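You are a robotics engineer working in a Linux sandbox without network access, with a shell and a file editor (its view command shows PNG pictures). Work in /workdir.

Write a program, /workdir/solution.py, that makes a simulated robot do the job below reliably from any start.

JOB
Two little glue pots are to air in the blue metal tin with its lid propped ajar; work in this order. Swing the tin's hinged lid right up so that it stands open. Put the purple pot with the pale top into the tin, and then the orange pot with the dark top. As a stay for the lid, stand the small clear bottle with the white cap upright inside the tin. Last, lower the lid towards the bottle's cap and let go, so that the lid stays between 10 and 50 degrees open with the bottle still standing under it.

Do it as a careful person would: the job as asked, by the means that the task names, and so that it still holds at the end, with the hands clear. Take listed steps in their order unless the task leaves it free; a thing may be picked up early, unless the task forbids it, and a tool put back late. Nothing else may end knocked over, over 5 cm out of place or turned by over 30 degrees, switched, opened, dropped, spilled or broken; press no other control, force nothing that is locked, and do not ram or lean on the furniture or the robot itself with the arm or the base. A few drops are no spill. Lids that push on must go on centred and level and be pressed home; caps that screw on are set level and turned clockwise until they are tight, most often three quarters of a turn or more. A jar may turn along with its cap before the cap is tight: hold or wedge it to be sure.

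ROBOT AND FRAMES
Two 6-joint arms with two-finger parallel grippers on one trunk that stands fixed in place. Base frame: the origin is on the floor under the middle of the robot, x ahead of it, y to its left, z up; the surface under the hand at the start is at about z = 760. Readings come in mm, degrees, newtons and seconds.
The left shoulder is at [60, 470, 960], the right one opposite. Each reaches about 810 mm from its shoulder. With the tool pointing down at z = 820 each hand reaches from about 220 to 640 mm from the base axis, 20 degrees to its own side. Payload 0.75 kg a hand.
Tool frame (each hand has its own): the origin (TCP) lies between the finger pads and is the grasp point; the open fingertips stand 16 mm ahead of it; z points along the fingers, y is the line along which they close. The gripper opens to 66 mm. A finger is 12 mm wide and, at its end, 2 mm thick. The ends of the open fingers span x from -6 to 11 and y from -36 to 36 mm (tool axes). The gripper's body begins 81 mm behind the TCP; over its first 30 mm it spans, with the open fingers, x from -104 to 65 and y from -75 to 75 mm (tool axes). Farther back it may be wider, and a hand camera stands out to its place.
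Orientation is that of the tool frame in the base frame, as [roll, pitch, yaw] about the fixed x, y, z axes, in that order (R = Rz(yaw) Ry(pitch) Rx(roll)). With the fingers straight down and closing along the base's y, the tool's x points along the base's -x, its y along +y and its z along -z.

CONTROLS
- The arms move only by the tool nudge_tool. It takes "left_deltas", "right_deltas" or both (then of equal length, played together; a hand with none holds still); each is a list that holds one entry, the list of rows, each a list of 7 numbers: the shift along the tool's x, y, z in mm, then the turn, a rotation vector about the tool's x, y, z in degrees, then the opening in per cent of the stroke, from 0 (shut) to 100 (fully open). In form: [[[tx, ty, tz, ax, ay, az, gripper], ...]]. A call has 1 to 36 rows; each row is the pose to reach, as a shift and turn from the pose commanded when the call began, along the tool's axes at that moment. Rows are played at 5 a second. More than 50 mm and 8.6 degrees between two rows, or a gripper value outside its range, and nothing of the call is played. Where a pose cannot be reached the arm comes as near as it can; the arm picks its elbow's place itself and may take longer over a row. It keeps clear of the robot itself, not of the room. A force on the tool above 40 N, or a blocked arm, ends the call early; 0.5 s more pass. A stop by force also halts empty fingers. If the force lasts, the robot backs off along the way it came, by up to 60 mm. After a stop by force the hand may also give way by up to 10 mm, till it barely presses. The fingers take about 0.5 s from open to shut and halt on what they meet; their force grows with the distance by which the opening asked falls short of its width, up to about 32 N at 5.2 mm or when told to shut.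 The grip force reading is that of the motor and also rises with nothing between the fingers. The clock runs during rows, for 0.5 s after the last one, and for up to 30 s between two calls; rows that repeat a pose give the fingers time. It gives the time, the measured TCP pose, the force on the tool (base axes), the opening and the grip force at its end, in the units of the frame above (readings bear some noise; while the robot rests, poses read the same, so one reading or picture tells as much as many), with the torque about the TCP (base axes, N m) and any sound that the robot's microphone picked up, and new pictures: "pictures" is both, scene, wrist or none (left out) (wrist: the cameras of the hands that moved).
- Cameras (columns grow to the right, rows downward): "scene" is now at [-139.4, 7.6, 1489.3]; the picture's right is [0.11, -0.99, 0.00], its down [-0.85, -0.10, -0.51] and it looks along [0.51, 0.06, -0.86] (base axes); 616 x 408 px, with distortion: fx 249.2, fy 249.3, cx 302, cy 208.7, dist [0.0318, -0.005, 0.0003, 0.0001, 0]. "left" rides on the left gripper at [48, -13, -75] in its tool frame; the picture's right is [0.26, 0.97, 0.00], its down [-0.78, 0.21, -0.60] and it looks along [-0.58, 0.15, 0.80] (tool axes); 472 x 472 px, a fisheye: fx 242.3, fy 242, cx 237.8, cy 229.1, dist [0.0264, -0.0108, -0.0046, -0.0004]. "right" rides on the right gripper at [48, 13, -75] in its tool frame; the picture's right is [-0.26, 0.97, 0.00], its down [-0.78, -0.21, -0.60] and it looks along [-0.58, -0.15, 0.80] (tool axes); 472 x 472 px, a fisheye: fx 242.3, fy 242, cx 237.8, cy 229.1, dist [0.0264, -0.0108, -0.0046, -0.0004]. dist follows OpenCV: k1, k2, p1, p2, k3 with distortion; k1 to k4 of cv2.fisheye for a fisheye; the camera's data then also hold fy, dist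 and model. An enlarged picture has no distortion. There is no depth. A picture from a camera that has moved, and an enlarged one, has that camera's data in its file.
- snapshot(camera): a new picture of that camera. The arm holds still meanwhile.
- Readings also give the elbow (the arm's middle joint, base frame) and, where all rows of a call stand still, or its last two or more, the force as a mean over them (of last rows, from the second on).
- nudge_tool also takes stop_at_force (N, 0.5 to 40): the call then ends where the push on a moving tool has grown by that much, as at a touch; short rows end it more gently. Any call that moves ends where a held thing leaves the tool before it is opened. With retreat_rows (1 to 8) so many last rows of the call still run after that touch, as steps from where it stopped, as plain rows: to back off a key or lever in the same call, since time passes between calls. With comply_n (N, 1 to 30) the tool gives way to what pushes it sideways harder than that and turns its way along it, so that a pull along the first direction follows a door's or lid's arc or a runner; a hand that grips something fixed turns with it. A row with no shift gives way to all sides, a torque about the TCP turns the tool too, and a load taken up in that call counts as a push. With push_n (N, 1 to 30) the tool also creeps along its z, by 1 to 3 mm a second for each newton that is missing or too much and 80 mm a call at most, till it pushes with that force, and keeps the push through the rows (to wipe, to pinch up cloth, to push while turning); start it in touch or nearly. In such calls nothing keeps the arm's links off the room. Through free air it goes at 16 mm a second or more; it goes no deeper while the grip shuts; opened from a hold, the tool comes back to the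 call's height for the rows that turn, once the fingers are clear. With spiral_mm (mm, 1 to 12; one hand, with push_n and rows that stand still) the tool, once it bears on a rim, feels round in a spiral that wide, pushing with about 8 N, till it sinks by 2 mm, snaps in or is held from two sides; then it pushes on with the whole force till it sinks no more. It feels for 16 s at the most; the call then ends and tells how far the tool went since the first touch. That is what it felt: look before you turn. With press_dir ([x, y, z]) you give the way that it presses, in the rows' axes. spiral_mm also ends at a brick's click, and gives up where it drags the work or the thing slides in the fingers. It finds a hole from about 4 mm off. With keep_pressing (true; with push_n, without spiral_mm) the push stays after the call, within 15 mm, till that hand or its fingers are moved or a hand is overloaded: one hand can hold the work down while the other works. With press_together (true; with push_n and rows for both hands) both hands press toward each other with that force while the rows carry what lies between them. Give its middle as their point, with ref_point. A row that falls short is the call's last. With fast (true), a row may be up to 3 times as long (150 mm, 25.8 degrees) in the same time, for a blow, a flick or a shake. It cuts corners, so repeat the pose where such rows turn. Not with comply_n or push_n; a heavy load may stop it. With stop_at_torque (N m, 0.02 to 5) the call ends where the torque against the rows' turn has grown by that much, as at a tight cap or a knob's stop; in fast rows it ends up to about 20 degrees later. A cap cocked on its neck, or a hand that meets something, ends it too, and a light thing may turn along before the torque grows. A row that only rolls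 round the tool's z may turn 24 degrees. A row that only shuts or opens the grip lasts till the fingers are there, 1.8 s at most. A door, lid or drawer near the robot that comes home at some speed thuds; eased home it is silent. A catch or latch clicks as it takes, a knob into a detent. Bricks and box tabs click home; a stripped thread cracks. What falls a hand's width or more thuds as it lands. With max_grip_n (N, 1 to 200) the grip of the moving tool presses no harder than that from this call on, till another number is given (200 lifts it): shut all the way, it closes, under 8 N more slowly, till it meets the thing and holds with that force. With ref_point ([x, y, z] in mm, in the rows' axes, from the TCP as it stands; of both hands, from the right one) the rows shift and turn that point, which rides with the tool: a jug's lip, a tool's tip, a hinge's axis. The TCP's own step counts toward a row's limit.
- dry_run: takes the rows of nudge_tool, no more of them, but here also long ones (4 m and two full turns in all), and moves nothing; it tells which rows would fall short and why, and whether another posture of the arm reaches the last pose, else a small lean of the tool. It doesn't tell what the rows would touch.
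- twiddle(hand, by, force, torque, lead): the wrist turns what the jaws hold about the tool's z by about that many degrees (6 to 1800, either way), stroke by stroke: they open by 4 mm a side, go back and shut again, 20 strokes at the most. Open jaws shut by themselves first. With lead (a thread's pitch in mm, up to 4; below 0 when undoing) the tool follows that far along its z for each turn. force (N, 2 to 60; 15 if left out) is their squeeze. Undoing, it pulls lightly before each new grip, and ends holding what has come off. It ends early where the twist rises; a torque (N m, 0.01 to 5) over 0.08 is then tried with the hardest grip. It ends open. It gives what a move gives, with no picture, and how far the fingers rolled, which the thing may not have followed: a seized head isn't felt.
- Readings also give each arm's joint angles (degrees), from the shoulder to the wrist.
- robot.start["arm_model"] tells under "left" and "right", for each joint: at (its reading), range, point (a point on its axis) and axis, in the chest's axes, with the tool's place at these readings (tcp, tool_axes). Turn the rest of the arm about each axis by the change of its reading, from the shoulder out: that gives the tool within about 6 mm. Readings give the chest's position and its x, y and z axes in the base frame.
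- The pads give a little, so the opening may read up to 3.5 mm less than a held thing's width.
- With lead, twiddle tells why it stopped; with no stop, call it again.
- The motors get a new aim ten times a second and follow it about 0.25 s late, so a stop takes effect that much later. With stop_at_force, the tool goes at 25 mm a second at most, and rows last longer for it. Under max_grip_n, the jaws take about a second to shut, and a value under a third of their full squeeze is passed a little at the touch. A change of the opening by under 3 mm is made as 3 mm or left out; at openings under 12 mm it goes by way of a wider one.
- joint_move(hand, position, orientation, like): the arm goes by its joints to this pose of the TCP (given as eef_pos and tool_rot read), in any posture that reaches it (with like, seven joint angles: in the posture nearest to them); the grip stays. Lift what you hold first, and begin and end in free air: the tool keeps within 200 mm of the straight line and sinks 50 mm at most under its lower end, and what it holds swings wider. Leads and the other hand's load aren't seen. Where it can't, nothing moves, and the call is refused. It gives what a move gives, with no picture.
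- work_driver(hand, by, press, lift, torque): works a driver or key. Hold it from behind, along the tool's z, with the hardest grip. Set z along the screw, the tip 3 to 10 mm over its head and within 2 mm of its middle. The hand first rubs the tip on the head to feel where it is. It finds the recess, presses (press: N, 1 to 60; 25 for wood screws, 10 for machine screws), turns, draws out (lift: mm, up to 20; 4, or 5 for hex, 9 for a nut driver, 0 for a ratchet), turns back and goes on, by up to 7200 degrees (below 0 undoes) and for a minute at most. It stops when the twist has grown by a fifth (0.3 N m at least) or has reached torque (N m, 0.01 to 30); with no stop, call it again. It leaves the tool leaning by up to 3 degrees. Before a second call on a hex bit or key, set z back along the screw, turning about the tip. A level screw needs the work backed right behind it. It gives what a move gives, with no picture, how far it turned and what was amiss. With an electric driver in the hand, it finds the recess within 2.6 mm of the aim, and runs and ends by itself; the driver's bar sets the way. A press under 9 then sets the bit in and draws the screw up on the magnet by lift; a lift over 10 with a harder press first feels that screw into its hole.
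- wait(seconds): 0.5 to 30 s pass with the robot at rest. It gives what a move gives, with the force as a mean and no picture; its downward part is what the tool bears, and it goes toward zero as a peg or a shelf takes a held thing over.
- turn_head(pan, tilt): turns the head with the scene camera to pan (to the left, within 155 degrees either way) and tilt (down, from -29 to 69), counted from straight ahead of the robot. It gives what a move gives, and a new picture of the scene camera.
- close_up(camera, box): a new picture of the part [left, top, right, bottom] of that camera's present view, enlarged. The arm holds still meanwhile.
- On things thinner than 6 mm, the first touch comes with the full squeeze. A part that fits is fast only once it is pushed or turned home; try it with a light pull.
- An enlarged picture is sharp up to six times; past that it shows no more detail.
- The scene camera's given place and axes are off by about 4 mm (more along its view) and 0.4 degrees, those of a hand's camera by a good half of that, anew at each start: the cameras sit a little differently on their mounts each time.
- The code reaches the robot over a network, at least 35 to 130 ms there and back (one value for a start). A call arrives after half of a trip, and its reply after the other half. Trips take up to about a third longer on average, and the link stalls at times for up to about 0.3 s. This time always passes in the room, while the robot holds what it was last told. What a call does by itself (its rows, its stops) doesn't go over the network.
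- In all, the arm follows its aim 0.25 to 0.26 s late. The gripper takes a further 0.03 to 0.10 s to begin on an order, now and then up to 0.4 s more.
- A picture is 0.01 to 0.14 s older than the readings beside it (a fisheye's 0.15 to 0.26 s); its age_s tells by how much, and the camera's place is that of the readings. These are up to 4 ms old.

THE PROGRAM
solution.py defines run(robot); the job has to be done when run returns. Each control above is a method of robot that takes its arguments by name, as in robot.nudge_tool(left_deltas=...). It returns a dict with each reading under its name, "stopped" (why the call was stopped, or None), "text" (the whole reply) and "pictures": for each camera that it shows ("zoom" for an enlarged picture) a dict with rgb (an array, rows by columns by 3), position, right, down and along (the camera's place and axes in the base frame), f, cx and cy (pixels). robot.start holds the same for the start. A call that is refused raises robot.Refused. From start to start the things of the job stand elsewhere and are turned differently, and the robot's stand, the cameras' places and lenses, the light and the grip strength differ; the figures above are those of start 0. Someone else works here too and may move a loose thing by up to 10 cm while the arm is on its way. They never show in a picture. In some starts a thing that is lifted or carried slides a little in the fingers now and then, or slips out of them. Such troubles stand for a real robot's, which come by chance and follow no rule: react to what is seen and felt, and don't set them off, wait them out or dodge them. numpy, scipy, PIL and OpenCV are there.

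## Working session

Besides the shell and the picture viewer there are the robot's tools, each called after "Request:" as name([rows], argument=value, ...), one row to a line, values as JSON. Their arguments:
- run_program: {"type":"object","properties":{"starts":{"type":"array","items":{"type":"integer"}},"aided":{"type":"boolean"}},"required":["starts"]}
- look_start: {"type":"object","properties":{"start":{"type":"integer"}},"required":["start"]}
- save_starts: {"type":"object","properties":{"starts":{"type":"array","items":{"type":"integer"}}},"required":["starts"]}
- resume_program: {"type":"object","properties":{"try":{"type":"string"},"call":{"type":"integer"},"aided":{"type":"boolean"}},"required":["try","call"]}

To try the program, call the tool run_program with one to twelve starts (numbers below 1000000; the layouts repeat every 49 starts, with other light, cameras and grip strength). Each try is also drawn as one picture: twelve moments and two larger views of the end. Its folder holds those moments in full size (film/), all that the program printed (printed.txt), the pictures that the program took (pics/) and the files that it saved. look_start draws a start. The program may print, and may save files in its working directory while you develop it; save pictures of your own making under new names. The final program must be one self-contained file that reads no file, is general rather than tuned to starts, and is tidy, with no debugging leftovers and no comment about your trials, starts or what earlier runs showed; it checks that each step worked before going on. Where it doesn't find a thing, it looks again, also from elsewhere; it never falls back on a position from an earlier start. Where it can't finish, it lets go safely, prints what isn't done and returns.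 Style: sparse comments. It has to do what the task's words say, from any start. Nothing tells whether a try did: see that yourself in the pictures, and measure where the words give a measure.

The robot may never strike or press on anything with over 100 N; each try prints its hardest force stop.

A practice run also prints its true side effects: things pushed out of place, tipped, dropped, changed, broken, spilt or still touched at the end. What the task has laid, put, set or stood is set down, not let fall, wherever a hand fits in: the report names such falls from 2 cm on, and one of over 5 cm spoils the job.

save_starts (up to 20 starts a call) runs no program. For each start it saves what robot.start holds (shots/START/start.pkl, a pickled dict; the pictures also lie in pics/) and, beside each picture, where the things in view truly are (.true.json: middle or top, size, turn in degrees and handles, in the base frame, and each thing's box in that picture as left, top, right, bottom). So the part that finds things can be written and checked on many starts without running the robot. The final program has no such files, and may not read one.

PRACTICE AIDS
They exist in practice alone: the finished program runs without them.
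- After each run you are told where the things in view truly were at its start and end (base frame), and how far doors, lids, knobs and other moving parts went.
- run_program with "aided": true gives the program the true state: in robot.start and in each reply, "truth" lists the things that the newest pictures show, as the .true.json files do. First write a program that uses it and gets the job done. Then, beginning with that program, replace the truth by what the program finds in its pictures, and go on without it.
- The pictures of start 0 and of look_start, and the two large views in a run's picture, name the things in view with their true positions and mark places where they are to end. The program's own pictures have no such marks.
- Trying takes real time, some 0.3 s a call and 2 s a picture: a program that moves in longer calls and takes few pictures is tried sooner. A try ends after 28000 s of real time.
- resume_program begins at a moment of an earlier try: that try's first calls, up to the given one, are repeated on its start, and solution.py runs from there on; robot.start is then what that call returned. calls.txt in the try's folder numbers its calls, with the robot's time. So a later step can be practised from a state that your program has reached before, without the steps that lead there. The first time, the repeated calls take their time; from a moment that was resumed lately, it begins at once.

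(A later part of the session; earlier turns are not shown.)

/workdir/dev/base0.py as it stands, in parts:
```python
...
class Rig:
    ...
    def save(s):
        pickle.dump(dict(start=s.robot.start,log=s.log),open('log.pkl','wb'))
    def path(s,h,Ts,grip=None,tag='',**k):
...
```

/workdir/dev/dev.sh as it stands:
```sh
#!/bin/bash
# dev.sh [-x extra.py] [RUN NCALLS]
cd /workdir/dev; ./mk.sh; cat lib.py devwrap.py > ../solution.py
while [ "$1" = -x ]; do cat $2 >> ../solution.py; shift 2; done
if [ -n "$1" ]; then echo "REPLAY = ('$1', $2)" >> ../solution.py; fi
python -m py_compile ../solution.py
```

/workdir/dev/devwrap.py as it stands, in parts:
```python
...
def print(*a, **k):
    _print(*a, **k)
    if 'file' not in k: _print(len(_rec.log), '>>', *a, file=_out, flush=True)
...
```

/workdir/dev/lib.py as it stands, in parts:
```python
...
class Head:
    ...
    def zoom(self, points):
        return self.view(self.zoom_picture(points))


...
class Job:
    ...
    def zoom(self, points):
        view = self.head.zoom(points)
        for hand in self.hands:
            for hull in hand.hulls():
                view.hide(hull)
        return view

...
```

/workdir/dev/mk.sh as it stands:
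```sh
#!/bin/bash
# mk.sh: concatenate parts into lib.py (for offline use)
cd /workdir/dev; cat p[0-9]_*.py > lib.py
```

View /workdir/pics/m1.png

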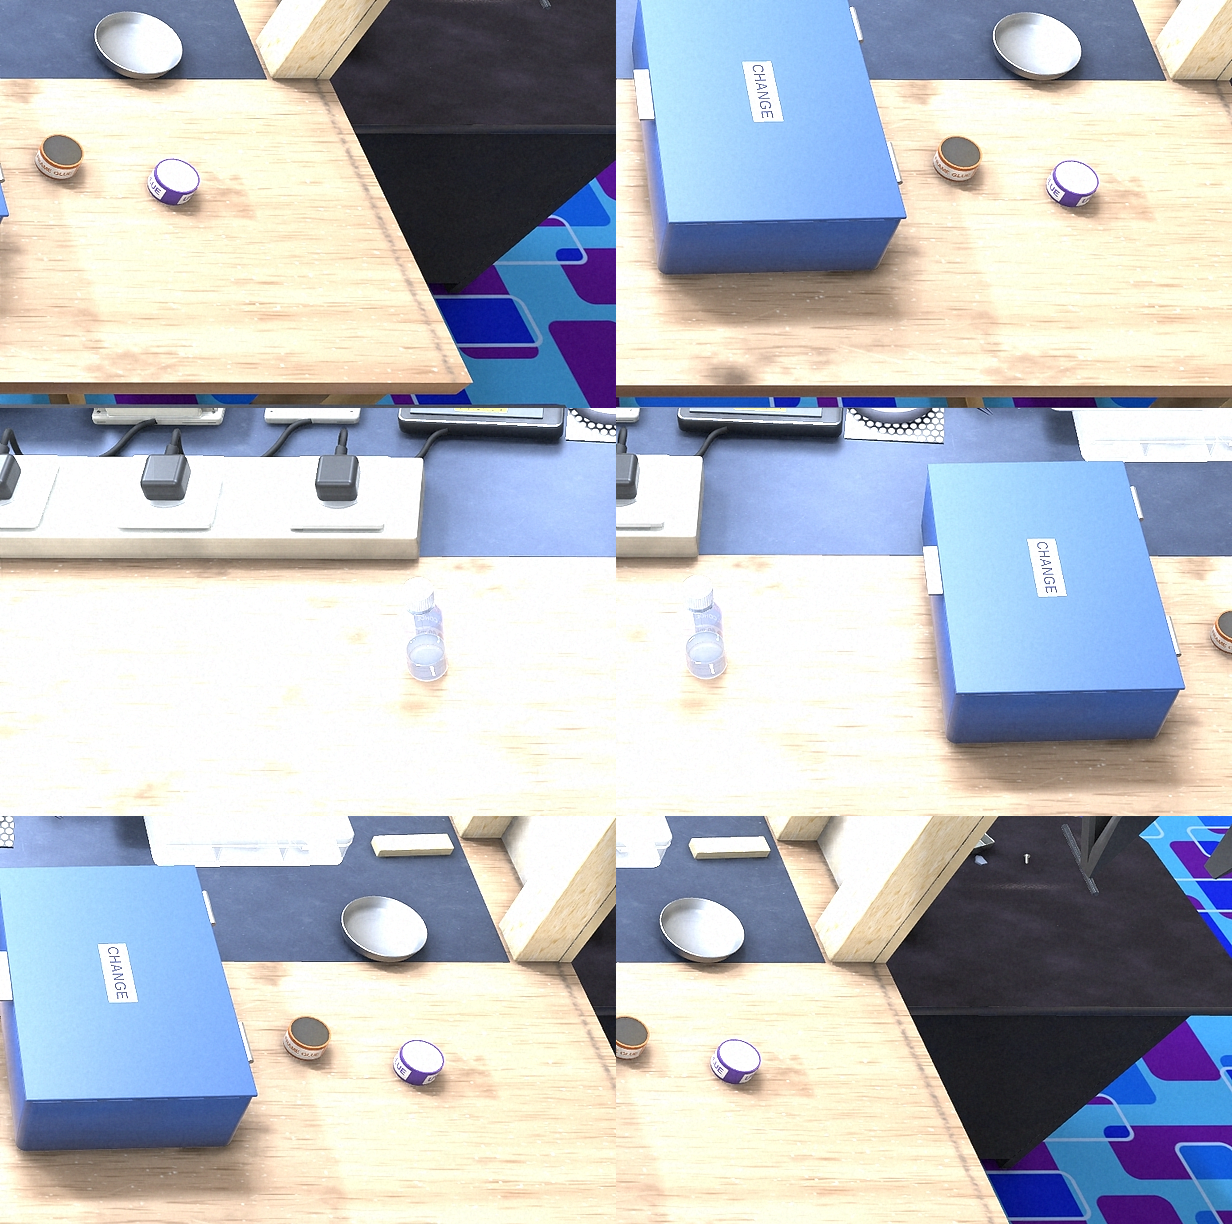

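```bash
cd /workdir
python - <<'E'
from PIL import Image
import numpy as np,glob,os
d='runs/032_start1022/pics/'
W=Image.new('RGB',(1232,408+472))
W.paste(Image.open(d+'000_scene.png').convert('RGB'),(0,0)); W.paste(Image.open(d+'003_scene.png').convert('RGB'),(616,0))
W.paste(Image.open(d+'031_left.png').convert('RGB'),(0,408)); W.paste(Image.open(d+'009_right.png').convert('RGB'),(616,408))
W.save('pics/m1.png')
rows=[]
for r in sorted(glob.glob('runs/0[123]*_start*')):
    zs=sorted(glob.glob(r+'/pics/00[4-7]_zoom.png'))
    if len(zs)<4 or not os.path.exists(r+'/pics/003_scene.png'): continue
    sat=[(np.asarray(Image.open(z).convert('RGB'))[150:].min(2)>245).mean() for z in zs]
    red=[(np.asarray(Image.open(z).convert('RGB'))[150:,:,0]>250).mean() for z in zs]
    a=np.asarray(Image.open(r+'/pics/003_scene.png').convert('RGB')).mean(); b=np.asarray(Image.open(r+'/pics/000_scene.png').convert('RGB')).mean()
    w=np.median(np.asarray(Image.open(zs[2]).convert('RGB'))[200:350].reshape(-1,3),0)
    rows.append((max(red),max(sat),r[5:],a,b,w))
rows.sort(key=lambda x:-x[0]); print(len(rows))
for x in rows[:14]+rows[40:200:30]: print('%.2f %.2f %s mean %.0f start %.0f'%x[:5],x[5])
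rows.sort(key=lambda x:x[5].sum())
for x in rows[:4]: print('dark %.2f %.2f %s mean %.0f start %.0f'%x[:5],x[5])
E
```

```text
104
0.84 0.63 032_start1022 mean 160 start 176 [255. 255. 253.]
0.22 0.00 026_start282 mean 121 start 121 [243. 207. 169.]
0.01 0.01 032_start1014 mean 105 start 101 [201. 166. 134.]
0.01 0.01 026_start279 mean 97 start 108 [191. 160. 129.]
0.01 0.00 029_start401 mean 102 start 106 [177. 150. 118.]
0.00 0.03 022_start244 mean 94 start 98 [172. 148. 120.]
0.00 0.00 030_start1007 mean 112 start 121 [228. 191. 155.]
0.00 0.00 023_start248 mean 101 start 121 [199. 169. 137.]
0.00 0.00 032_start1017 mean 106 start 112 [221. 180. 142.]
0.00 0.00 031_start412 mean 95 start 95 [176. 148. 116.]
0.00 0.00 029_start403 mean 107 start 126 [218. 181. 145.]
0.00 0.00 022_start246 mean 108 start 121 [217. 184. 148.]
0.00 0.00 027_start319 mean 110 start 135 [219. 186. 155.]
0.00 0.00 030_start1000 mean 107 start 105 [192. 166. 134.]
0.00 0.00 024_start260 mean 92 start 91 [183. 153. 121.]
0.00 0.00 026_start272 mean 97 start 119 [194. 166. 133.]
0.00 0.00 032_start1015 mean 103 start 101 [188. 170. 143.]
dark 0.00 0.00 029_start404 mean 82 start 76 [149. 120.  94.]
dark 0.00 0.00 023_start247 mean 97 start 95 [149. 121.  97.]
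dark 0.00 0.00 023_start254 mean 89 start 88 [156. 131. 106.]
dark 0.00 0.00 031_start421 mean 86 start 101 [156. 134. 106.]
```

View /workdir/pics/m1.png

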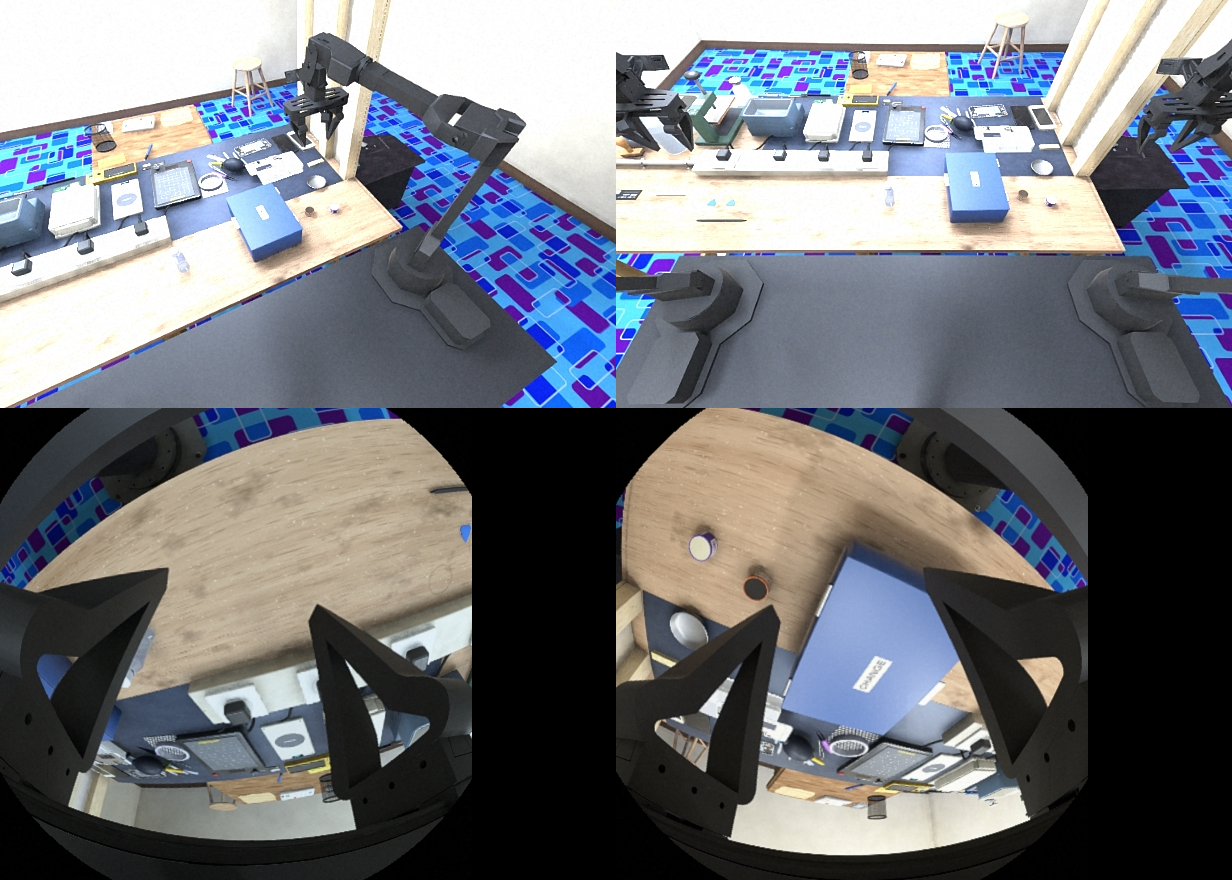

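```bash
cd /workdir; cat > dev/k10.py <<'E'
# exposure statistics of the start pictures
from PIL import Image
import numpy as np,glob,re
rows={}
for d in glob.glob('/workdir/shots/*/pics')+glob.glob('/workdir/runs/*_start*/pics'):
    s=int(re.findall(r'(\d+)/pics',d)[0])
    try: ims=[np.asarray(Image.open(glob.glob(f'{d}/000_{c}.png')[0]).convert('RGB')) for c in('scene','left','right')]
    except Exception: continue
    rows[s]=[((im.max(2)>250).sum()/(im.max(2)>3).sum(), im[im.max(2)>3].mean()) for im in ims]
print(len(rows))
for k,c in enumerate(('scene','left','right')):
    o=sorted(rows,key=lambda s:-rows[s][k][0]); print(c,'sat',[(s,round(float(rows[s][k][0]),2)) for s in o[:8]])
    o=sorted(rows,key=lambda s:rows[s][k][1]); print(c,'mean',[(s,round(rows[s][k][1])) for s in o[:4]+o[len(o)//2:][:1]+o[-5:]])
E
python dev/k10.py; python - <<'E'
from PIL import Image
import numpy as np,glob
z=sorted(glob.glob('/workdir/runs/032_start1022/pics/*zoom.png'))
print([(f[-12:-9],round(float((np.asarray(Image.open(f).convert('RGB')).min(2)>245).mean()),2)) for f in z[-12:]])
E
```

```text
151
scene sat [(1022, 0.44), (251, 0.07), (243, 0.07), (319, 0.07), (282, 0.06), (403, 0.06), (1, 0.06), (29, 0.05)]
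scene mean [(404, 76), (6, 77), (36, 80), (1005, 83), (1015, 101), (243, 131), (29, 131), (251, 135), (319, 135), (1022, 176)]
left sat [(1010, 0.36), (321, 0.3), (287, 0.27), (267, 0.25), (246, 0.23), (281, 0.2), (409, 0.18), (269, 0.17)]
left mean [(272, 84), (1009, 89), (249, 98), (275, 98), (26, 118), (257, 133), (6, 133), (267, 138), (287, 146), (1010, 156)]
right sat [(246, 0.22), (423, 0.2), (409, 0.17), (255, 0.15), (42, 0.14), (25, 0.14), (278, 0.1), (272, 0.1)]
right mean [(47, 84), (244, 85), (48, 85), (10, 86), (1018, 105), (415, 126), (409, 127), (25, 128), (246, 134), (423, 139)]
[('250', 0.52), ('251', 0.61), ('252', 0.27), ('253', 0.05), ('254', 0.04), ('330', 0.18), ('331', 0.19), ('332', 0.63), ('333', 0.3), ('334', 0.05), ('335', 0.04), ('372', 0.22)]
```

Request:
save_starts(starts=[500,501,502,503,504,505,506,507,508,509,510,511,512,513,514,515,516,517,518,519])

```text
shots/500: start.pkl, pics/000_scene.true.json, pics/000_right.true.json, pics/000_left.true.json
shots/501: start.pkl, pics/000_scene.true.json, pics/000_right.true.json, pics/000_left.true.json
shots/502: start.pkl, pics/000_scene.true.json, pics/000_right.true.json, pics/000_left.true.json
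shots/503: start.pkl, pics/000_scene.true.json, pics/000_right.true.json, pics/000_left.true.json
shots/504: start.pkl, pics/000_scene.true.json, pics/000_right.true.json, pics/000_left.true.json
shots/505: start.pkl, pics/000_scene.true.json, pics/000_right.true.json, pics/000_left.true.json
shots/506: start.pkl, pics/000_scene.true.json, pics/000_right.true.json, pics/000_left.true.json
shots/507: start.pkl, pics/000_scene.true.json, pics/000_right.true.json, pics/000_left.true.json
shots/508: start.pkl, pics/000_scene.true.json, pics/000_right.true.json, pics/000_left.true.json
shots/509: start.pkl, pics/000_scene.true.json, pics/000_right.true.json, pics/000_left.true.json
shots/510: start.pkl, pics/000_scene.true.json, pics/000_right.true.json, pics/000_left.true.json
shots/511: start.pkl, pics/000_scene.true.json, pics/000_right.true.json, pics/000_left.true.json
shots/512: start.pkl, pics/000_scene.true.json, pics/000_right.true.json, pics/000_left.true.json
shots/513: start.pkl, pics/000_scene.true.json, pics/000_right.true.json, pics/000_left.true.json
shots/514: start.pkl, pics/000_scene.true.json, pics/000_right.true.json, pics/000_left.true.json
shots/515: start.pkl, pics/000_scene.true.json, pics/000_right.true.json, pics/000_left.true.json
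shots/516: start.pkl, pics/000_scene.true.json, pics/000_right.true.json, pics/000_left.true.json
shots/517: start.pkl, pics/000_scene.true.json, pics/000_right.true.json, pics/000_left.true.json
shots/518: start.pkl, pics/000_scene.true.json, pics/000_right.true.json, pics/000_left.true.json
shots/519: start.pkl, pics/000_scene.true.json, pics/000_right.true.json, pics/000_left.true.json
```

Request:
save_starts(starts=[520,521,522,523,524,525,526,527,528,529,530,531,532,533,534,535,536,537,538,539])

```text
shots/520: start.pkl, pics/000_scene.true.json, pics/000_right.true.json, pics/000_left.true.json
shots/521: start.pkl, pics/000_scene.true.json, pics/000_right.true.json, pics/000_left.true.json
shots/522: start.pkl, pics/000_scene.true.json, pics/000_right.true.json, pics/000_left.true.json
shots/523: start.pkl, pics/000_scene.true.json, pics/000_right.true.json, pics/000_left.true.json
shots/524: start.pkl, pics/000_scene.true.json, pics/000_right.true.json, pics/000_left.true.json
shots/525: start.pkl, pics/000_scene.true.json, pics/000_right.true.json, pics/000_left.true.json
shots/526: start.pkl, pics/000_scene.true.json, pics/000_right.true.json, pics/000_left.true.json
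shots/527: start.pkl, pics/000_scene.true.json, pics/000_right.true.json, pics/000_left.true.json
shots/528: start.pkl, pics/000_scene.true.json, pics/000_right.true.json, pics/000_left.true.json
shots/529: start.pkl, pics/000_scene.true.json, pics/000_right.true.json, pics/000_left.true.json
shots/530: start.pkl, pics/000_scene.true.json, pics/000_right.true.json, pics/000_left.true.json
shots/531: start.pkl, pics/000_scene.true.json, pics/000_right.true.json, pics/000_left.true.json
shots/532: start.pkl, pics/000_scene.true.json, pics/000_right.true.json, pics/000_left.true.json
shots/533: start.pkl, pics/000_scene.true.json, pics/000_right.true.json, pics/000_left.true.json
shots/534: start.pkl, pics/000_scene.true.json, pics/000_right.true.json, pics/000_left.true.json
shots/535: start.pkl, pics/000_scene.true.json, pics/000_right.true.json, pics/000_left.true.json
shots/536: start.pkl, pics/000_scene.true.json, pics/000_right.true.json, pics/000_left.true.json
shots/537: start.pkl, pics/000_scene.true.json, pics/000_right.true.json, pics/000_left.true.json
shots/538: start.pkl, pics/000_scene.true.json, pics/000_right.true.json, pics/000_left.true.json
shots/539: start.pkl, pics/000_scene.true.json, pics/000_right.true.json, pics/000_left.true.json
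```

Request:
save_starts(starts=[540,541,542,543,544,545,546,547,548,549,550,551,552,553,554,555,556,557,558,559])

```text
shots/540: start.pkl, pics/000_scene.true.json, pics/000_right.true.json, pics/000_left.true.json
shots/541: start.pkl, pics/000_scene.true.json, pics/000_right.true.json, pics/000_left.true.json
shots/542: start.pkl, pics/000_scene.true.json, pics/000_right.true.json, pics/000_left.true.json
shots/543: start.pkl, pics/000_scene.true.json, pics/000_right.true.json, pics/000_left.true.json
shots/544: start.pkl, pics/000_scene.true.json, pics/000_right.true.json, pics/000_left.true.json
shots/545: start.pkl, pics/000_scene.true.json, pics/000_right.true.json, pics/000_left.true.json
shots/546: start.pkl, pics/000_scene.true.json, pics/000_right.true.json, pics/000_left.true.json
shots/547: start.pkl, pics/000_scene.true.json, pics/000_right.true.json, pics/000_left.true.json
shots/548: start.pkl, pics/000_scene.true.json, pics/000_right.true.json, pics/000_left.true.json
shots/549: start.pkl, pics/000_scene.true.json, pics/000_right.true.json, pics/000_left.true.json
shots/550: start.pkl, pics/000_scene.true.json, pics/000_right.true.json, pics/000_left.true.json
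shots/551: start.pkl, pics/000_scene.true.json, pics/000_right.true.json, pics/000_left.true.json
shots/552: start.pkl, pics/000_scene.true.json, pics/000_right.true.json, pics/000_left.true.json
shots/553: start.pkl, pics/000_scene.true.json, pics/000_right.true.json, pics/000_left.true.json
shots/554: start.pkl, pics/000_scene.true.json, pics/000_right.true.json, pics/000_left.true.json
shots/555: start.pkl, pics/000_scene.true.json, pics/000_right.true.json, pics/000_left.true.json
shots/556: start.pkl, pics/000_scene.true.json, pics/000_right.true.json, pics/000_left.true.json
shots/557: start.pkl, pics/000_scene.true.json, pics/000_right.true.json, pics/000_left.true.json
shots/558: start.pkl, pics/000_scene.true.json, pics/000_right.true.json, pics/000_left.true.json
shots/559: start.pkl, pics/000_scene.true.json, pics/000_right.true.json, pics/000_left.true.json
```

Request:
save_starts(starts=[560,561,562,563,564,565,566,567,568,569,570,571,572,573,574,575,576,577,578,579])

```text
shots/560: start.pkl, pics/000_scene.true.json, pics/000_right.true.json, pics/000_left.true.json
shots/561: start.pkl, pics/000_scene.true.json, pics/000_right.true.json, pics/000_left.true.json
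shots/562: start.pkl, pics/000_scene.true.json, pics/000_right.true.json, pics/000_left.true.json
shots/563: start.pkl, pics/000_scene.true.json, pics/000_right.true.json, pics/000_left.true.json
shots/564: start.pkl, pics/000_scene.true.json, pics/000_right.true.json, pics/000_left.true.json
shots/565: start.pkl, pics/000_scene.true.json, pics/000_right.true.json, pics/000_left.true.json
shots/566: start.pkl, pics/000_scene.true.json, pics/000_right.true.json, pics/000_left.true.json
shots/567: start.pkl, pics/000_scene.true.json, pics/000_right.true.json, pics/000_left.true.json
shots/568: start.pkl, pics/000_scene.true.json, pics/000_right.true.json, pics/000_left.true.json
shots/569: start.pkl, pics/000_scene.true.json, pics/000_right.true.json, pics/000_left.true.json
shots/570: start.pkl, pics/000_scene.true.json, pics/000_right.true.json, pics/000_left.true.json
shots/571: start.pkl, pics/000_scene.true.json, pics/000_right.true.json, pics/000_left.true.json
shots/572: start.pkl, pics/000_scene.true.json, pics/000_right.true.json, pics/000_left.true.json
shots/573: start.pkl, pics/000_scene.true.json, pics/000_right.true.json, pics/000_left.true.json
shots/574: start.pkl, pics/000_scene.true.json, pics/000_right.true.json, pics/000_left.true.json
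shots/575: start.pkl, pics/000_scene.true.json, pics/000_right.true.json, pics/000_left.true.json
shots/576: start.pkl, pics/000_scene.true.json, pics/000_right.true.json, pics/000_left.true.json
shots/577: start.pkl, pics/000_scene.true.json, pics/000_right.true.json, pics/000_left.true.json
shots/578: start.pkl, pics/000_scene.true.json, pics/000_right.true.json, pics/000_left.true.json
shots/579: start.pkl, pics/000_scene.true.json, pics/000_right.true.json, pics/000_left.true.json
```

Request:
save_starts(starts=[580,581,582,583,584,585,586,587,588,589,590,591,592,593,594,595,596,597,598,599])

```text
shots/580: start.pkl, pics/000_scene.true.json, pics/000_right.true.json, pics/000_left.true.json
shots/581: start.pkl, pics/000_scene.true.json, pics/000_right.true.json, pics/000_left.true.json
shots/582: start.pkl, pics/000_scene.true.json, pics/000_right.true.json, pics/000_left.true.json
shots/583: start.pkl, pics/000_scene.true.json, pics/000_right.true.json, pics/000_left.true.json
shots/584: start.pkl, pics/000_scene.true.json, pics/000_right.true.json, pics/000_left.true.json
shots/585: start.pkl, pics/000_scene.true.json, pics/000_right.true.json, pics/000_left.true.json
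shots/586: start.pkl, pics/000_scene.true.json, pics/000_right.true.json, pics/000_left.true.json
shots/587: start.pkl, pics/000_scene.true.json, pics/000_right.true.json, pics/000_left.true.json
shots/588: start.pkl, pics/000_scene.true.json, pics/000_right.true.json, pics/000_left.true.json
shots/589: start.pkl, pics/000_scene.true.json, pics/000_right.true.json, pics/000_left.true.json
shots/590: start.pkl, pics/000_scene.true.json, pics/000_right.true.json, pics/000_left.true.json
shots/591: start.pkl, pics/000_scene.true.json, pics/000_right.true.json, pics/000_left.true.json
shots/592: start.pkl, pics/000_scene.true.json, pics/000_right.true.json, pics/000_left.true.json
shots/593: start.pkl, pics/000_scene.true.json, pics/000_right.true.json, pics/000_left.true.json
shots/594: start.pkl, pics/000_scene.true.json, pics/000_right.true.json, pics/000_left.true.json
shots/595: start.pkl, pics/000_scene.true.json, pics/000_right.true.json, pics/000_left.true.json
shots/596: start.pkl, pics/000_scene.true.json, pics/000_right.true.json, pics/000_left.true.json
shots/597: start.pkl, pics/000_scene.true.json, pics/000_right.true.json, pics/000_left.true.json
shots/598: start.pkl, pics/000_scene.true.json, pics/000_right.true.json, pics/000_left.true.json
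shots/599: start.pkl, pics/000_scene.true.json, pics/000_right.true.json, pics/000_left.true.json
```

```bash
cd /workdir; python dev/k10.py; cd dev; ./dev.sh; cat replay.py
```

```text
251
scene sat [(1022, 0.44), (595, 0.14), (528, 0.09), (527, 0.09), (511, 0.09), (251, 0.07), (243, 0.07), (319, 0.07)]
scene mean [(591, 73), (404, 76), (6, 77), (36, 80), (25, 100), (527, 134), (251, 135), (319, 135), (595, 142), (1022, 176)]
left sat [(1010, 0.36), (321, 0.3), (287, 0.27), (502, 0.26), (267, 0.25), (246, 0.23), (514, 0.23), (590, 0.22)]
left mean [(272, 84), (573, 86), (532, 87), (1009, 89), (538, 118), (267, 138), (506, 139), (536, 140), (287, 146), (1010, 156)]
right sat [(246, 0.22), (423, 0.2), (409, 0.17), (255, 0.15), (42, 0.14), (25, 0.14), (550, 0.12), (570, 0.12)]
right mean [(587, 75), (583, 83), (47, 84), (244, 85), (250, 105), (415, 126), (409, 127), (25, 128), (246, 134), (423, 139)]
from sim0 import *
from PIL import Image
from mont import mont
def replay(run,upto=None):
    """calibrated views of all pictures of a run: {call: (camera, view, truth, hand)}"""
    st,log=pickle.load(open(f'/workdir/runs/{run}/log.pkl','rb'))
    class R: start=st
    hands={s:Hand(R,s) for s in('right','left')}; head=Head(R); T={}; out={}
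    tiles=[r['pictures']['zoom'] for n,k,r in log if n=='close_up'][:4]
    bench=BenchMap([View(t) for t in tiles]); pics={'right':[],'left':[]}; cal=False
    for i,(n,k,r) in enumerate(log[:upto],1):
        T=dict(T)
        for t in r.get('truth') or []: T[t['name']]=t
        if 'right_tool_rot' in r: last=r
        for cam,p in (r.get('pictures') or {}).items():
            cam=k.get('camera',cam)
            if cam in hands:
                h=hands[cam]; h.reading=last; h.sight(p,bench); pics[cam].append(p)
                if len(pics[cam])==6: h.find_fingertips(pics[cam])
                if len(pics['left'])==6 and not cal:
                    cal=True; calibrate_scene(head,list(hands.values()),bench); bench=BenchMap([head.view(t) for t in tiles])
                if cal: out[i]=(cam,h.view(p),T,copy(h))
            elif cal: out[i]=(cam,head.view(p),T,None)
    return out
def draw(view,pts,col=(0,255,0),scale=2):
    im=cv2.resize(view.rgb.astype(np.uint8),None,fx=scale,fy=scale)
    for u,v in (view.project(pts)+.5)*scale-.5: cv2.circle(im,(int(round(np.clip(u,-99,9999))),int(round(np.clip(v,-99,9999)))),1,col,-1)
    return im
def crop(im,view,c,half,scale=2):
    u,v=((view.project(c))*scale).astype(int); im=np.pad(im,((half,half),(half,half),(0,0)))
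    u=np.clip(u,0,im.shape[1]-2*half); v=np.clip(v,0,im.shape[0]-2*half)
    return im[v:v+2*half,u:u+2*half]
def save(ims,cols,labels=None,scale=1): Image.fromarray(mont(ims,cols,scale,labels)).save('/workdir/pics/m1.png')
```

Request:
run_program(starts=[1022,595,591,587,573,502], aided=true)

```text
start 1022: the program ran to its end; ended at 1195 s after 391 calls; force stops 0; side effects: none; picture: runs/038_start1022/film.png
truly, at the start (base frame, mm): cash tin lid middle [442.0, -187.0, 832.0], turned to -0.0 degrees (shut 0.0, open 105.0); uv glue pot middle [402.0, -441.0, 769.0], turned 160.0 degrees; cash tin middle [442.0, -188.0, 795.0], turned -178.0 degrees; frame glue pot middle [427.0, -355.0, 769.0], turned 54.0 degrees; alcohol bottle middle [399.0, 86.0, 808.0], turned 73.0 degrees; uv curing lamp plug middle [565.0, 470.0, 802.0], turned 90.0 degrees; opening pick middle [401.0, 600.0, 760.0], turned 90.0 degrees; wireless charging pad plug middle [565.0, 320.0, 802.0], turned 90.0 degrees; nylon spudger middle [330.0, 600.0, 762.0], turned 90.0 degrees; ultrasonic bath plug middle [565.0, 660.0, 802.0], turned 90.0 degrees; opening pick middle [401.0, 660.0, 760.0], turned 90.0 degrees; steel screw dish middle [550.0, -450.0, 767.0], turned 90.0 degrees; uv curing lamp cord middle [637.0, 435.0, 778.0]; ultrasonic bath cord middle [649.0, 622.0, 777.0]
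truly, at the end (base frame, mm): cash tin lid middle [441.0, -193.0, 861.0], turned to 19.5 degrees (shut 0.0, open 105.0); uv glue pot middle [418.0, -191.0, 773.0], turned -170.0 degrees; cash tin middle [441.0, -189.0, 795.0], turned -179.0 degrees; frame glue pot middle [374.0, -173.0, 773.0], turned 129.0 degrees; alcohol bottle middle [463.0, -171.0, 812.0], turned 58.0 degrees; nylon spudger middle [330.0, 600.0, 762.0], turned 90.0 degrees; opening pick middle [401.0, 600.0, 760.0], turned 90.0 degrees; opening pick middle [401.0, 660.0, 760.0], turned 90.0 degrees; uv curing lamp plug middle [565.0, 470.0, 802.0], turned 90.0 degrees; ultrasonic bath plug middle [565.0, 660.0, 802.0], turned 90.0 degrees; steel screw dish middle [550.0, -450.0, 767.0], turned 90.0 degrees; wireless charging pad plug middle [565.0, 320.0, 802.0], turned 90.0 degrees; lid middle [463.0, -171.0, 856.0], turned 58.0 degrees
truly, parts that move: cash tin lid turns from 0 (shut) to 105 (open) degrees: -0 at the start, -0 to 105 on the way, 19.5 at the end; parts box lid turns from 0 (shut) to 150 (open) degrees: -0 at the start, -0 to -0 on the way, -0 at the end; blower bulb slides from 0 (shut) to 14 (open) mm: -0 at the start, -0 to -0 on the way, -0 at the end; purple tweezers leg turns from 0 (shut) to 1 (open) degrees: -0 at the start, -0 to -0 on the way, -0 at the end; parts box latch turns from 0 (shut) to 80 (open) degrees: -0 at the start, -0 to -0 on the way, -0 at the end; black swivel cap turns from 0 (shut) to 360 (open) degrees: -2.8 at the start, -2.8 to -2.8 on the way, -2.8 at the end; cracked black phone side key slides from 0 (shut) to 1 (open) mm: -0 at the start, -0 to -0 on the way, -0 at the end; curing lamp lid turns from 0 (shut) to 105 (open) degrees: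 -0 at the start, -0 to -0 on the way, -0 at the end
Trying to put the bottle into the tin: the bottle was not found.
Done: the lid rests on the bottle, 19 degrees open.

start 595: the program ran to its end; ended at 368 s after 174 calls; force stops 0; side effects: none; picture: runs/038_start595/film.png
truly, at the start (base frame, mm): cash tin lid middle [429.0, -28.0, 832.0], turned to -0.0 degrees (shut 0.0, open 105.0); uv glue pot middle [421.0, -211.0, 769.0], turned -61.0 degrees; cash tin middle [429.0, -27.0, 795.0], turned -12.0 degrees; frame glue pot middle [479.0, -333.0, 769.0], turned -94.0 degrees; alcohol bottle middle [382.0, 131.0, 808.0], turned -9.0 degrees; lid middle [382.0, 131.0, 852.0], turned -9.0 degrees; steel screw dish middle [550.0, -400.0, 767.0], turned 90.0 degrees
truly, at the end (base frame, mm): cash tin lid middle [430.0, -21.0, 867.0], turned to 23.7 degrees (shut 0.0, open 105.0); uv glue pot middle [429.0, -26.0, 773.0], turned -77.0 degrees; cash tin middle [428.0, -28.0, 795.0], turned -12.0 degrees; frame glue pot middle [489.0, -59.0, 773.0], turned -80.0 degrees; alcohol bottle middle [363.0, -12.0, 812.0], turned 5.0 degrees; nylon spudger middle [330.0, 650.0, 762.0], turned 90.0 degrees; opening pick middle [402.0, 650.0, 760.0], turned 90.0 degrees; uv curing lamp plug middle [565.0, 520.0, 802.0], turned 90.0 degrees; opening pick middle [402.0, 710.0, 760.0], turned 90.0 degrees; wireless charging pad plug middle [565.0, 370.0, 802.0], turned 90.0 degrees; steel screw dish middle [550.0, -400.0, 767.0], turned 90.0 degrees; ultrasonic bath plug middle [565.0, 710.0, 802.0], turned 90.0 degrees
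truly, parts that move: cash tin lid turns from 0 (shut) to 105 (open) degrees: -0 at the start, -0 to 105 on the way, 23.7 at the end; parts box lid turns from 0 (shut) to 150 (open) degrees: -0 at the start, -0 to -0 on the way, -0 at the end; purple tweezers leg turns from 0 (shut) to 1 (open) degrees: -0 at the start, -0 to -0 on the way, -0 at the end; curing lamp lid turns from 0 (shut) to 105 (open) degrees: -0 at the start, -0 to -0 on the way, -0 at the end; black swivel cap turns from 0 (shut) to 360 (open) degrees: -2.8 at the start, -2.8 to -2.8 on the way, -2.8 at the end; blower bulb slides from 0 (shut) to 14 (open) mm: -0 at the start, -0 to -0 on the way, -0 at the end; steel tweezers leg turns from 0 (shut) to 1 (open) degrees: -0 at the start, -0 to -0 on the way, -0 at the end
Done: the lid rests on the bottle, 24 degrees open.

start 591: the program ran to its end; ended at 343 s after 155 calls; force stops 0; side effects: none; picture: runs/038_start591/film.png
truly, at the start (base frame, mm): cash tin lid middle [427.0, -89.0, 832.0], turned to -0.0 degrees (shut 0.0, open 105.0); uv glue pot middle [395.0, -422.0, 769.0], turned 71.0 degrees; cash tin middle [428.0, -89.0, 795.0], turned -96.0 degrees; frame glue pot middle [391.0, -257.0, 769.0], turned 43.0 degrees; alcohol bottle middle [392.0, 73.0, 808.0], turned 73.0 degrees; nylon spudger middle [330.0, 600.0, 762.0], turned 90.0 degrees; opening pick middle [401.0, 600.0, 760.0], turned 90.0 degrees; uv curing lamp plug middle [565.0, 470.0, 802.0], turned 90.0 degrees; opening pick middle [401.0, 660.0, 760.0], turned 90.0 degrees
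truly, at the end (base frame, mm): cash tin lid middle [364.0, -79.0, 861.0], turned to 18.9 degrees (shut 0.0, open 105.0); uv glue pot middle [343.0, -97.0, 773.0], turned 71.0 degrees; cash tin middle [361.0, -79.0, 795.0], turned -96.0 degrees; frame glue pot middle [365.0, -57.0, 773.0], turned 14.0 degrees; alcohol bottle middle [347.0, -12.0, 812.0], turned 73.0 degrees; nylon spudger middle [330.0, 600.0, 762.0], turned 90.0 degrees; opening pick middle [401.0, 600.0, 760.0], turned 90.0 degrees; opening pick middle [401.0, 660.0, 760.0], turned 90.0 degrees; uv curing lamp plug middle [565.0, 470.0, 802.0], turned 90.0 degrees; steel screw dish middle [550.0, -450.0, 767.0], turned 90.0 degrees; ultrasonic bath plug middle [565.0, 660.0, 802.0], turned 90.0 degrees; wireless charging pad plug middle [565.0, 320.0, 802.0], turned 90.0 degrees
truly, parts that move: cash tin lid turns from 0 (shut) to 105 (open) degrees: -0 at the start, -0 to 105 on the way, 18.9 at the end; parts box lid turns from 0 (shut) to 150 (open) degrees: -0 at the start, -0 to -0 on the way, -0 at the end; blower bulb slides from 0 (shut) to 14 (open) mm: -0 at the start, -0 to -0 on the way, -0 at the end; black swivel cap turns from 0 (shut) to 360 (open) degrees: -2.8 at the start, -2.8 to -2.8 on the way, -2.8 at the end; purple tweezers leg turns from 0 (shut) to 1 (open) degrees: -0 at the start, -0 to -0 on the way, -0 at the end
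Trying to open the lid: the tin is not where it was.
Done: the lid rests on the bottle, 19 degrees open.

start 587: the program ran to its end; ended at 395 s after 166 calls; force stops 0; side effects: none; picture: runs/038_start587/film.png
truly, at the start (base frame, mm): cash tin lid middle [445.0, 187.0, 832.0], turned to -0.0 degrees (shut 0.0, open 105.0); uv glue pot middle [329.0, -69.0, 769.0], turned 115.0 degrees; cash tin middle [445.0, 188.0, 795.0], turned 19.0 degrees; frame glue pot middle [477.0, -102.0, 769.0], turned -22.0 degrees; alcohol bottle middle [398.0, 450.0, 808.0], turned 47.0 degrees; lid middle [398.0, 450.0, 852.0], turned 47.0 degrees
truly, at the end (base frame, mm): cash tin lid middle [445.0, 190.0, 853.0], turned to 14.1 degrees (shut 0.0, open 105.0); uv glue pot middle [415.0, 139.0, 773.0], turned 99.0 degrees; cash tin middle [446.0, 188.0, 795.0], turned 19.0 degrees; frame glue pot middle [484.0, 204.0, 773.0], turned -36.0 degrees; alcohol bottle middle [483.0, 143.0, 812.0], turned 3.0 degrees; screen heating plate plug middle [565.0, 520.0, 802.0], turned 90.0 degrees; wireless charging pad plug middle [565.0, 670.0, 802.0], turned 90.0 degrees
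truly, parts that move: cash tin lid turns from 0 (shut) to 105 (open) degrees: -0 at the start, -0 to 105 on the way, 14.1 at the end; parts box lid turns from 0 (shut) to 150 (open) degrees: -0 at the start, -0 to -0 on the way, -0 at the end; blower bulb slides from 0 (shut) to 14 (open) mm: -0 at the start, -0 to -0 on the way, -0 at the end; purple tweezers leg turns from 0 (shut) to 1 (open) degrees: -0 at the start, -0 to -0 on the way, -0 at the end; black swivel cap turns from 0 (shut) to 360 (open) degrees: -2.8 at the start, -2.8 to -2.8 on the way, -2.8 at the end; parts box latch turns from 0 (shut) to 80 (open) degrees: -0 at the start, -0 to -0 on the way, -0 at the end
Done: the lid rests on the bottle, 14 degrees open.

start 573: the program ran to its end; ended at 347 s after 160 calls; force stops 0; side effects: none; picture: runs/038_start573/film.png
truly, at the start (base frame, mm): cash tin lid middle [414.0, -42.0, 832.0], turned to -0.0 degrees (shut 0.0, open 105.0); uv glue pot middle [313.0, -221.0, 769.0], turned -133.0 degrees; cash tin middle [415.0, -42.0, 795.0], turned -87.0 degrees; frame glue pot middle [394.0, -409.0, 769.0], turned 12.0 degrees; alcohol bottle middle [396.0, 135.0, 808.0], turned 16.0 degrees; lid middle [396.0, 135.0, 852.0], turned 16.0 degrees; screen heating plate plug middle [565.0, 220.0, 802.0], turned 90.0 degrees
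truly, at the end (base frame, mm): cash tin lid middle [464.0, -71.0, 861.0], turned to 19.4 degrees (shut 0.0, open 105.0); uv glue pot middle [444.0, -95.0, 773.0], turned -118.0 degrees; cash tin middle [460.0, -71.0, 795.0], turned -87.0 degrees; frame glue pot middle [461.0, -52.0, 773.0], turned 27.0 degrees; alcohol bottle middle [439.0, -7.0, 812.0], turned 1.0 degrees; nylon spudger middle [330.0, 650.0, 762.0], turned 90.0 degrees; opening pick middle [402.0, 650.0, 760.0], turned 90.0 degrees; uv curing lamp plug middle [565.0, 520.0, 802.0], turned 90.0 degrees; opening pick middle [402.0, 710.0, 760.0], turned 90.0 degrees; wireless charging pad plug middle [565.0, 370.0, 802.0], turned 90.0 degrees; steel screw dish middle [550.0, -400.0, 767.0], turned 90.0 degrees; ultrasonic bath plug middle [565.0, 710.0, 802.0], turned 90.0 degrees
truly, parts that move: cash tin lid turns from 0 (shut) to 105 (open) degrees: -0 at the start, -0 to 105 on the way, 19.4 at the end; parts box lid turns from 0 (shut) to 150 (open) degrees: -0 at the start, -0 to -0 on the way, -0 at the end; blower bulb slides from 0 (shut) to 14 (open) mm: -0 at the start, -0 to -0 on the way, -0 at the end; black swivel cap turns from 0 (shut) to 360 (open) degrees: -2.8 at the start, -2.8 to -2.8 on the way, -2.8 at the end; green swivel cap turns from 0 (shut) to 360 (open) degrees: -2.9 at the start, -2.9 to -2.9 on the way, -2.9 at the end
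Trying to open the lid: the tin is not where it was.
Done: the lid rests on the bottle, 19 degrees open.

start 502: the program ran to its end; ended at 387 s after 169 calls; force stops 0; side effects: none; picture: runs/038_start502/film.png
truly, at the start (base frame, mm): cash tin lid middle [445.0, -30.0, 832.0], turned to -0.0 degrees (shut 0.0, open 105.0); uv glue pot middle [473.0, -306.0, 769.0], turned -139.0 degrees; cash tin middle [445.0, -31.0, 795.0], turned 173.0 degrees; frame glue pot middle [432.0, -219.0, 769.0], turned 9.0 degrees; alcohol bottle middle [394.0, 111.0, 808.0], turned -148.0 degrees; lid middle [394.0, 111.0, 852.0], turned -149.0 degrees; screen heating plate plug middle [565.0, 220.0, 802.0], turned 90.0 degrees
truly, at the end (base frame, mm): cash tin lid middle [447.0, -31.0, 857.0], turned to 16.5 degrees (shut 0.0, open 105.0); uv glue pot middle [401.0, -42.0, 773.0], turned -140.0 degrees; cash tin middle [447.0, -29.0, 795.0], turned 173.0 degrees; frame glue pot middle [472.0, 22.0, 773.0], turned 23.0 degrees; alcohol bottle middle [407.0, 12.0, 812.0], turned -133.0 degrees; nylon spudger middle [330.0, 650.0, 762.0], turned 90.0 degrees; opening pick middle [402.0, 650.0, 760.0], turned 90.0 degrees; uv curing lamp plug middle [565.0, 520.0, 802.0], turned 90.0 degrees; opening pick middle [402.0, 710.0, 760.0], turned 90.0 degrees; wireless charging pad plug middle [565.0, 370.0, 802.0], turned 90.0 degrees; steel screw dish middle [550.0, -400.0, 767.0], turned 90.0 degrees; ultrasonic bath plug middle [565.0, 710.0, 802.0], turned 90.0 degrees
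truly, parts that move: cash tin lid turns from 0 (shut) to 105 (open) degrees: -0 at the start, -0 to 105 on the way, 16.5 at the end; parts box lid turns from 0 (shut) to 150 (open) degrees: -0 at the start, -0 to -0 on the way, -0 at the end; blower bulb slides from 0 (shut) to 14 (open) mm: -0 at the start, -0 to -0 on the way, -0 at the end; steel tweezers leg turns from 0 (shut) to 1 (open) degrees: -0 at the start, -0 to -0 on the way, -0 at the end; black swivel cap turns from 0 (shut) to 360 (open) degrees: -2.8 at the start, -2.8 to -2.8 on the way, -2.8 at the end; purple tweezers leg turns from 0 (shut) to 1 (open) degrees: -0 at the start, -0 to -0 on the way, -0 at the end
Done: the lid rests on the bottle, 17 degrees open.
```

```bash
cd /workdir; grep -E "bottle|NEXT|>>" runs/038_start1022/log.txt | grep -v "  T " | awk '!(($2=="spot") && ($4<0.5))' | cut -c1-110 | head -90
```

```text
63 spot bottle 0.73 [ 372.7 -318.   760. ] True
63 spot bottle 0.59 [ 570.5 -423.5  760. ] False
64 spot bottle 0.52 [ 465.9 -498.   760. ] False
67 spot bottle 0.58 [ 468.8 -191.7  764. ] False
67 fallen bottle 0.67 [ 266.8 -154.7  760. ] 90.00 87.95
67 fit bottle 0.51 [ 266.8 -154.7  760. ] 90.00 87.95
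72 fallen bottle 0.61 [ 262.4 -174.6  760. ] 41.00 69.28
72 fit bottle 0.45 [ 262.4 -174.6  760. ] 41.00 69.28
75 spot bottle 0.86 [ 433.7 -420.4  760. ] True
75 spot bottle 0.61 [ 524.8 -436.9  760. ] False
75 fallen bottle 0.49 [ 533.7 -460.8  760. ] 65.00 39.48
75 fit bottle 0.33 [ 533.7 -460.8  760. ] 65.00 39.48
78 spot bottle 0.58 [ 525.9 -440.3  760. ] False
78 fallen bottle 0.56 [ 497.8 -478.3  760. ] 20.00 262.37
78 fit bottle 0.40 [ 497.8 -478.3  760. ] 20.00 262.37
83 spot bottle 0.68 [494.  78. 760.] False
83 spot bottle 0.61 [502.  103.6 760. ] False
83 spot bottle 0.61 [527.7  78.1 760. ] False
83 fallen bottle 0.67 [568.2 111.4 760. ] 90.00 186.77
83 fit bottle 0.51 [568.2 111.4 760. ] 90.00 186.77
88 fallen bottle 0.64 [571.6 143.9 760. ] 90.00 179.95
88 fit bottle 0.48 [571.6 143.9 760. ] 90.00 179.95
93 spot bottle 0.58 [ 237.7 -139.3  760. ] False
93 fallen bottle 0.60 [ 268.8 -180.5  760. ] 46.00 253.05
93 fit bottle 0.44 [ 268.8 -180.5  760. ] 46.00 253.05
98 fallen bottle 0.61 [ 262.4 -185.6  760. ] 45.00 244.70
98 fit bottle 0.45 [ 262.4 -185.6  760. ] 45.00 244.70
101 spot bottle 0.84 [ 425.5 -485.8  760. ] True
101 spot bottle 0.61 [ 511.2 -503.1  760. ] False
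101 fallen bottle 0.63 [ 492.2 -566.   760. ] 46.00 248.90
101 fit bottle 0.47 [ 492.2 -566.   760. ] 46.00 248.90
104 fallen bottle 0.61 [ 508.4 -547.2  760. ] 90.00 270.43
104 fit bottle 0.45 [ 508.4 -547.2  760. ] 90.00 270.43
107 spot bottle 0.79 [405.9  83.3 760. ] False
107 spot bottle 0.68 [545.5 168.8 760. ] False
107 spot bottle 0.64 [516.5 188.3 760. ] False
107 fallen bottle 0.71 [526.2 186.1 760. ] 45.00 251.27
107 fit bottle 0.55 [526.2 186.1 760. ] 45.00 251.27
110 fallen bottle 0.64 [538.5 152.5 760. ] 51.00 261.26
110 fit bottle 0.48 [538.5 152.5 760. ] 51.00 261.26
110 NEXT open the lid
128 spot bottle 0.54 [ 570.5 -423.8  760. ] False
129 spot bottle 0.51 [ 466.3 -498.   760. ] False
132 spot bottle 0.65 [ 472.7 -111.7  764. ] False
132 spot bottle 0.53 [ 483.9 -145.4  764. ] False
132 fallen bottle 0.51 [432.7 -87.6 760. ] 45.00 336.45
132 fit bottle 0.35 [432.7 -87.6 760. ] 45.00 336.45
137 fallen bottle 0.56 [458.7 -93.4 760. ] 90.00 182.98
137 fit bottle 0.40 [458.7 -93.4 760. ] 90.00 182.98
140 spot bottle 0.94 [ 427.5 -431.9  760. ] True
140 spot bottle 0.58 [ 315.4 -299.2  760. ] False
140 spot bottle 0.54 [ 533.5 -455.   760. ] False
140 fallen bottle 0.73 [ 282.2 -308.8  760. ] 70.00 84.20
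140 fit bottle 0.57 [ 282.2 -308.8  760. ] 70.00 84.20
143 fallen bottle 0.59 [ 252.3 -300.3  760. ] 90.00 269.92
143 fit bottle 0.43 [ 252.3 -300.3  760. ] 90.00 269.92
148 spot bottle 0.91 [404.7  85.9 760. ] False
148 fit bottle 0.93 [405.9  85.3 760. ] 0.00 -0.00
148 NEXT put the purple pot into the tin
172 spot bottle 0.53 [ 570.5 -423.7  760. ] False
172 spot bottle 0.51 [ 473.6 -422.1  760. ] False
173 spot bottle 0.51 [ 465.8 -498.   760. ] False
176 spot bottle 1.00 [ 430.1 -208.2  764. ] True
176 spot bottle 0.52 [ 481.2 -121.1  764. ] False
176 spot bottle 0.51 [ 495.4 -245.3  764. ] False
176 fallen bottle 0.62 [ 417.1 -175.4  764. ] 58.00 292.85
176 fit bottle 0.46 [ 417.1 -175.4  764. ] 58.00 292.85
179 spot bottle 0.99 [ 417.4 -188.3  764. ] True
179 fallen bottle 0.54 [ 507.8 -160.8  764. ] 77.00 97.32
179 fit bottle 0.38 [ 507.8 -160.8  764. ] 77.00 97.32
182 spot bottle 0.55 [ 365.6 -567.5  760. ] False
182 spot bottle 0.54 [ 527.5 -459.5  760. ] False
182 spot bottle 0.53 [ 570.4 -526.4  760. ] False
182 fallen bottle 0.54 [ 563.7 -463.2  760. ] 90.00 180.86
182 fit bottle 0.38 [ 563.7 -463.2  760. ] 90.00 180.86
185 fallen bottle 0.58 [ 501.5 -526.4  760. ] 51.00 261.03
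185 fit bottle 0.42 [ 501.5 -526.4  760. ] 51.00 261.03
190 spot bottle 0.85 [405.2  86.8 760. ] False
190 fit bottle 0.88 [405.4  86.6 760. ] 0.00 -0.01
190 NEXT put the orange pot into the tin
214 spot bottle 0.54 [ 319.  -180.4  760. ] False
215 spot bottle 0.52 [ 570.5 -423.7  760. ] False
216 spot bottle 0.52 [ 466.1 -498.   760. ] False
216 spot bottle 0.50 [ 474.2 -422.1  760. ] False
221 spot bottle 0.99 [ 440.7 -182.5  764. ] True
221 spot bottle 0.50 [ 505. -140.  764.] False
221 fallen bottle 0.62 [510.6 -45.  760. ] 90.00 274.28
221 fit bottle 0.46 [510.6 -45.  760. ] 90.00 274.28
226 fallen bottle 0.50 [491.   42.7 760. ] 66.00 270.28
226 fit bottle 0.34 [491.   42.7 760. ] 66.00 270.28
```

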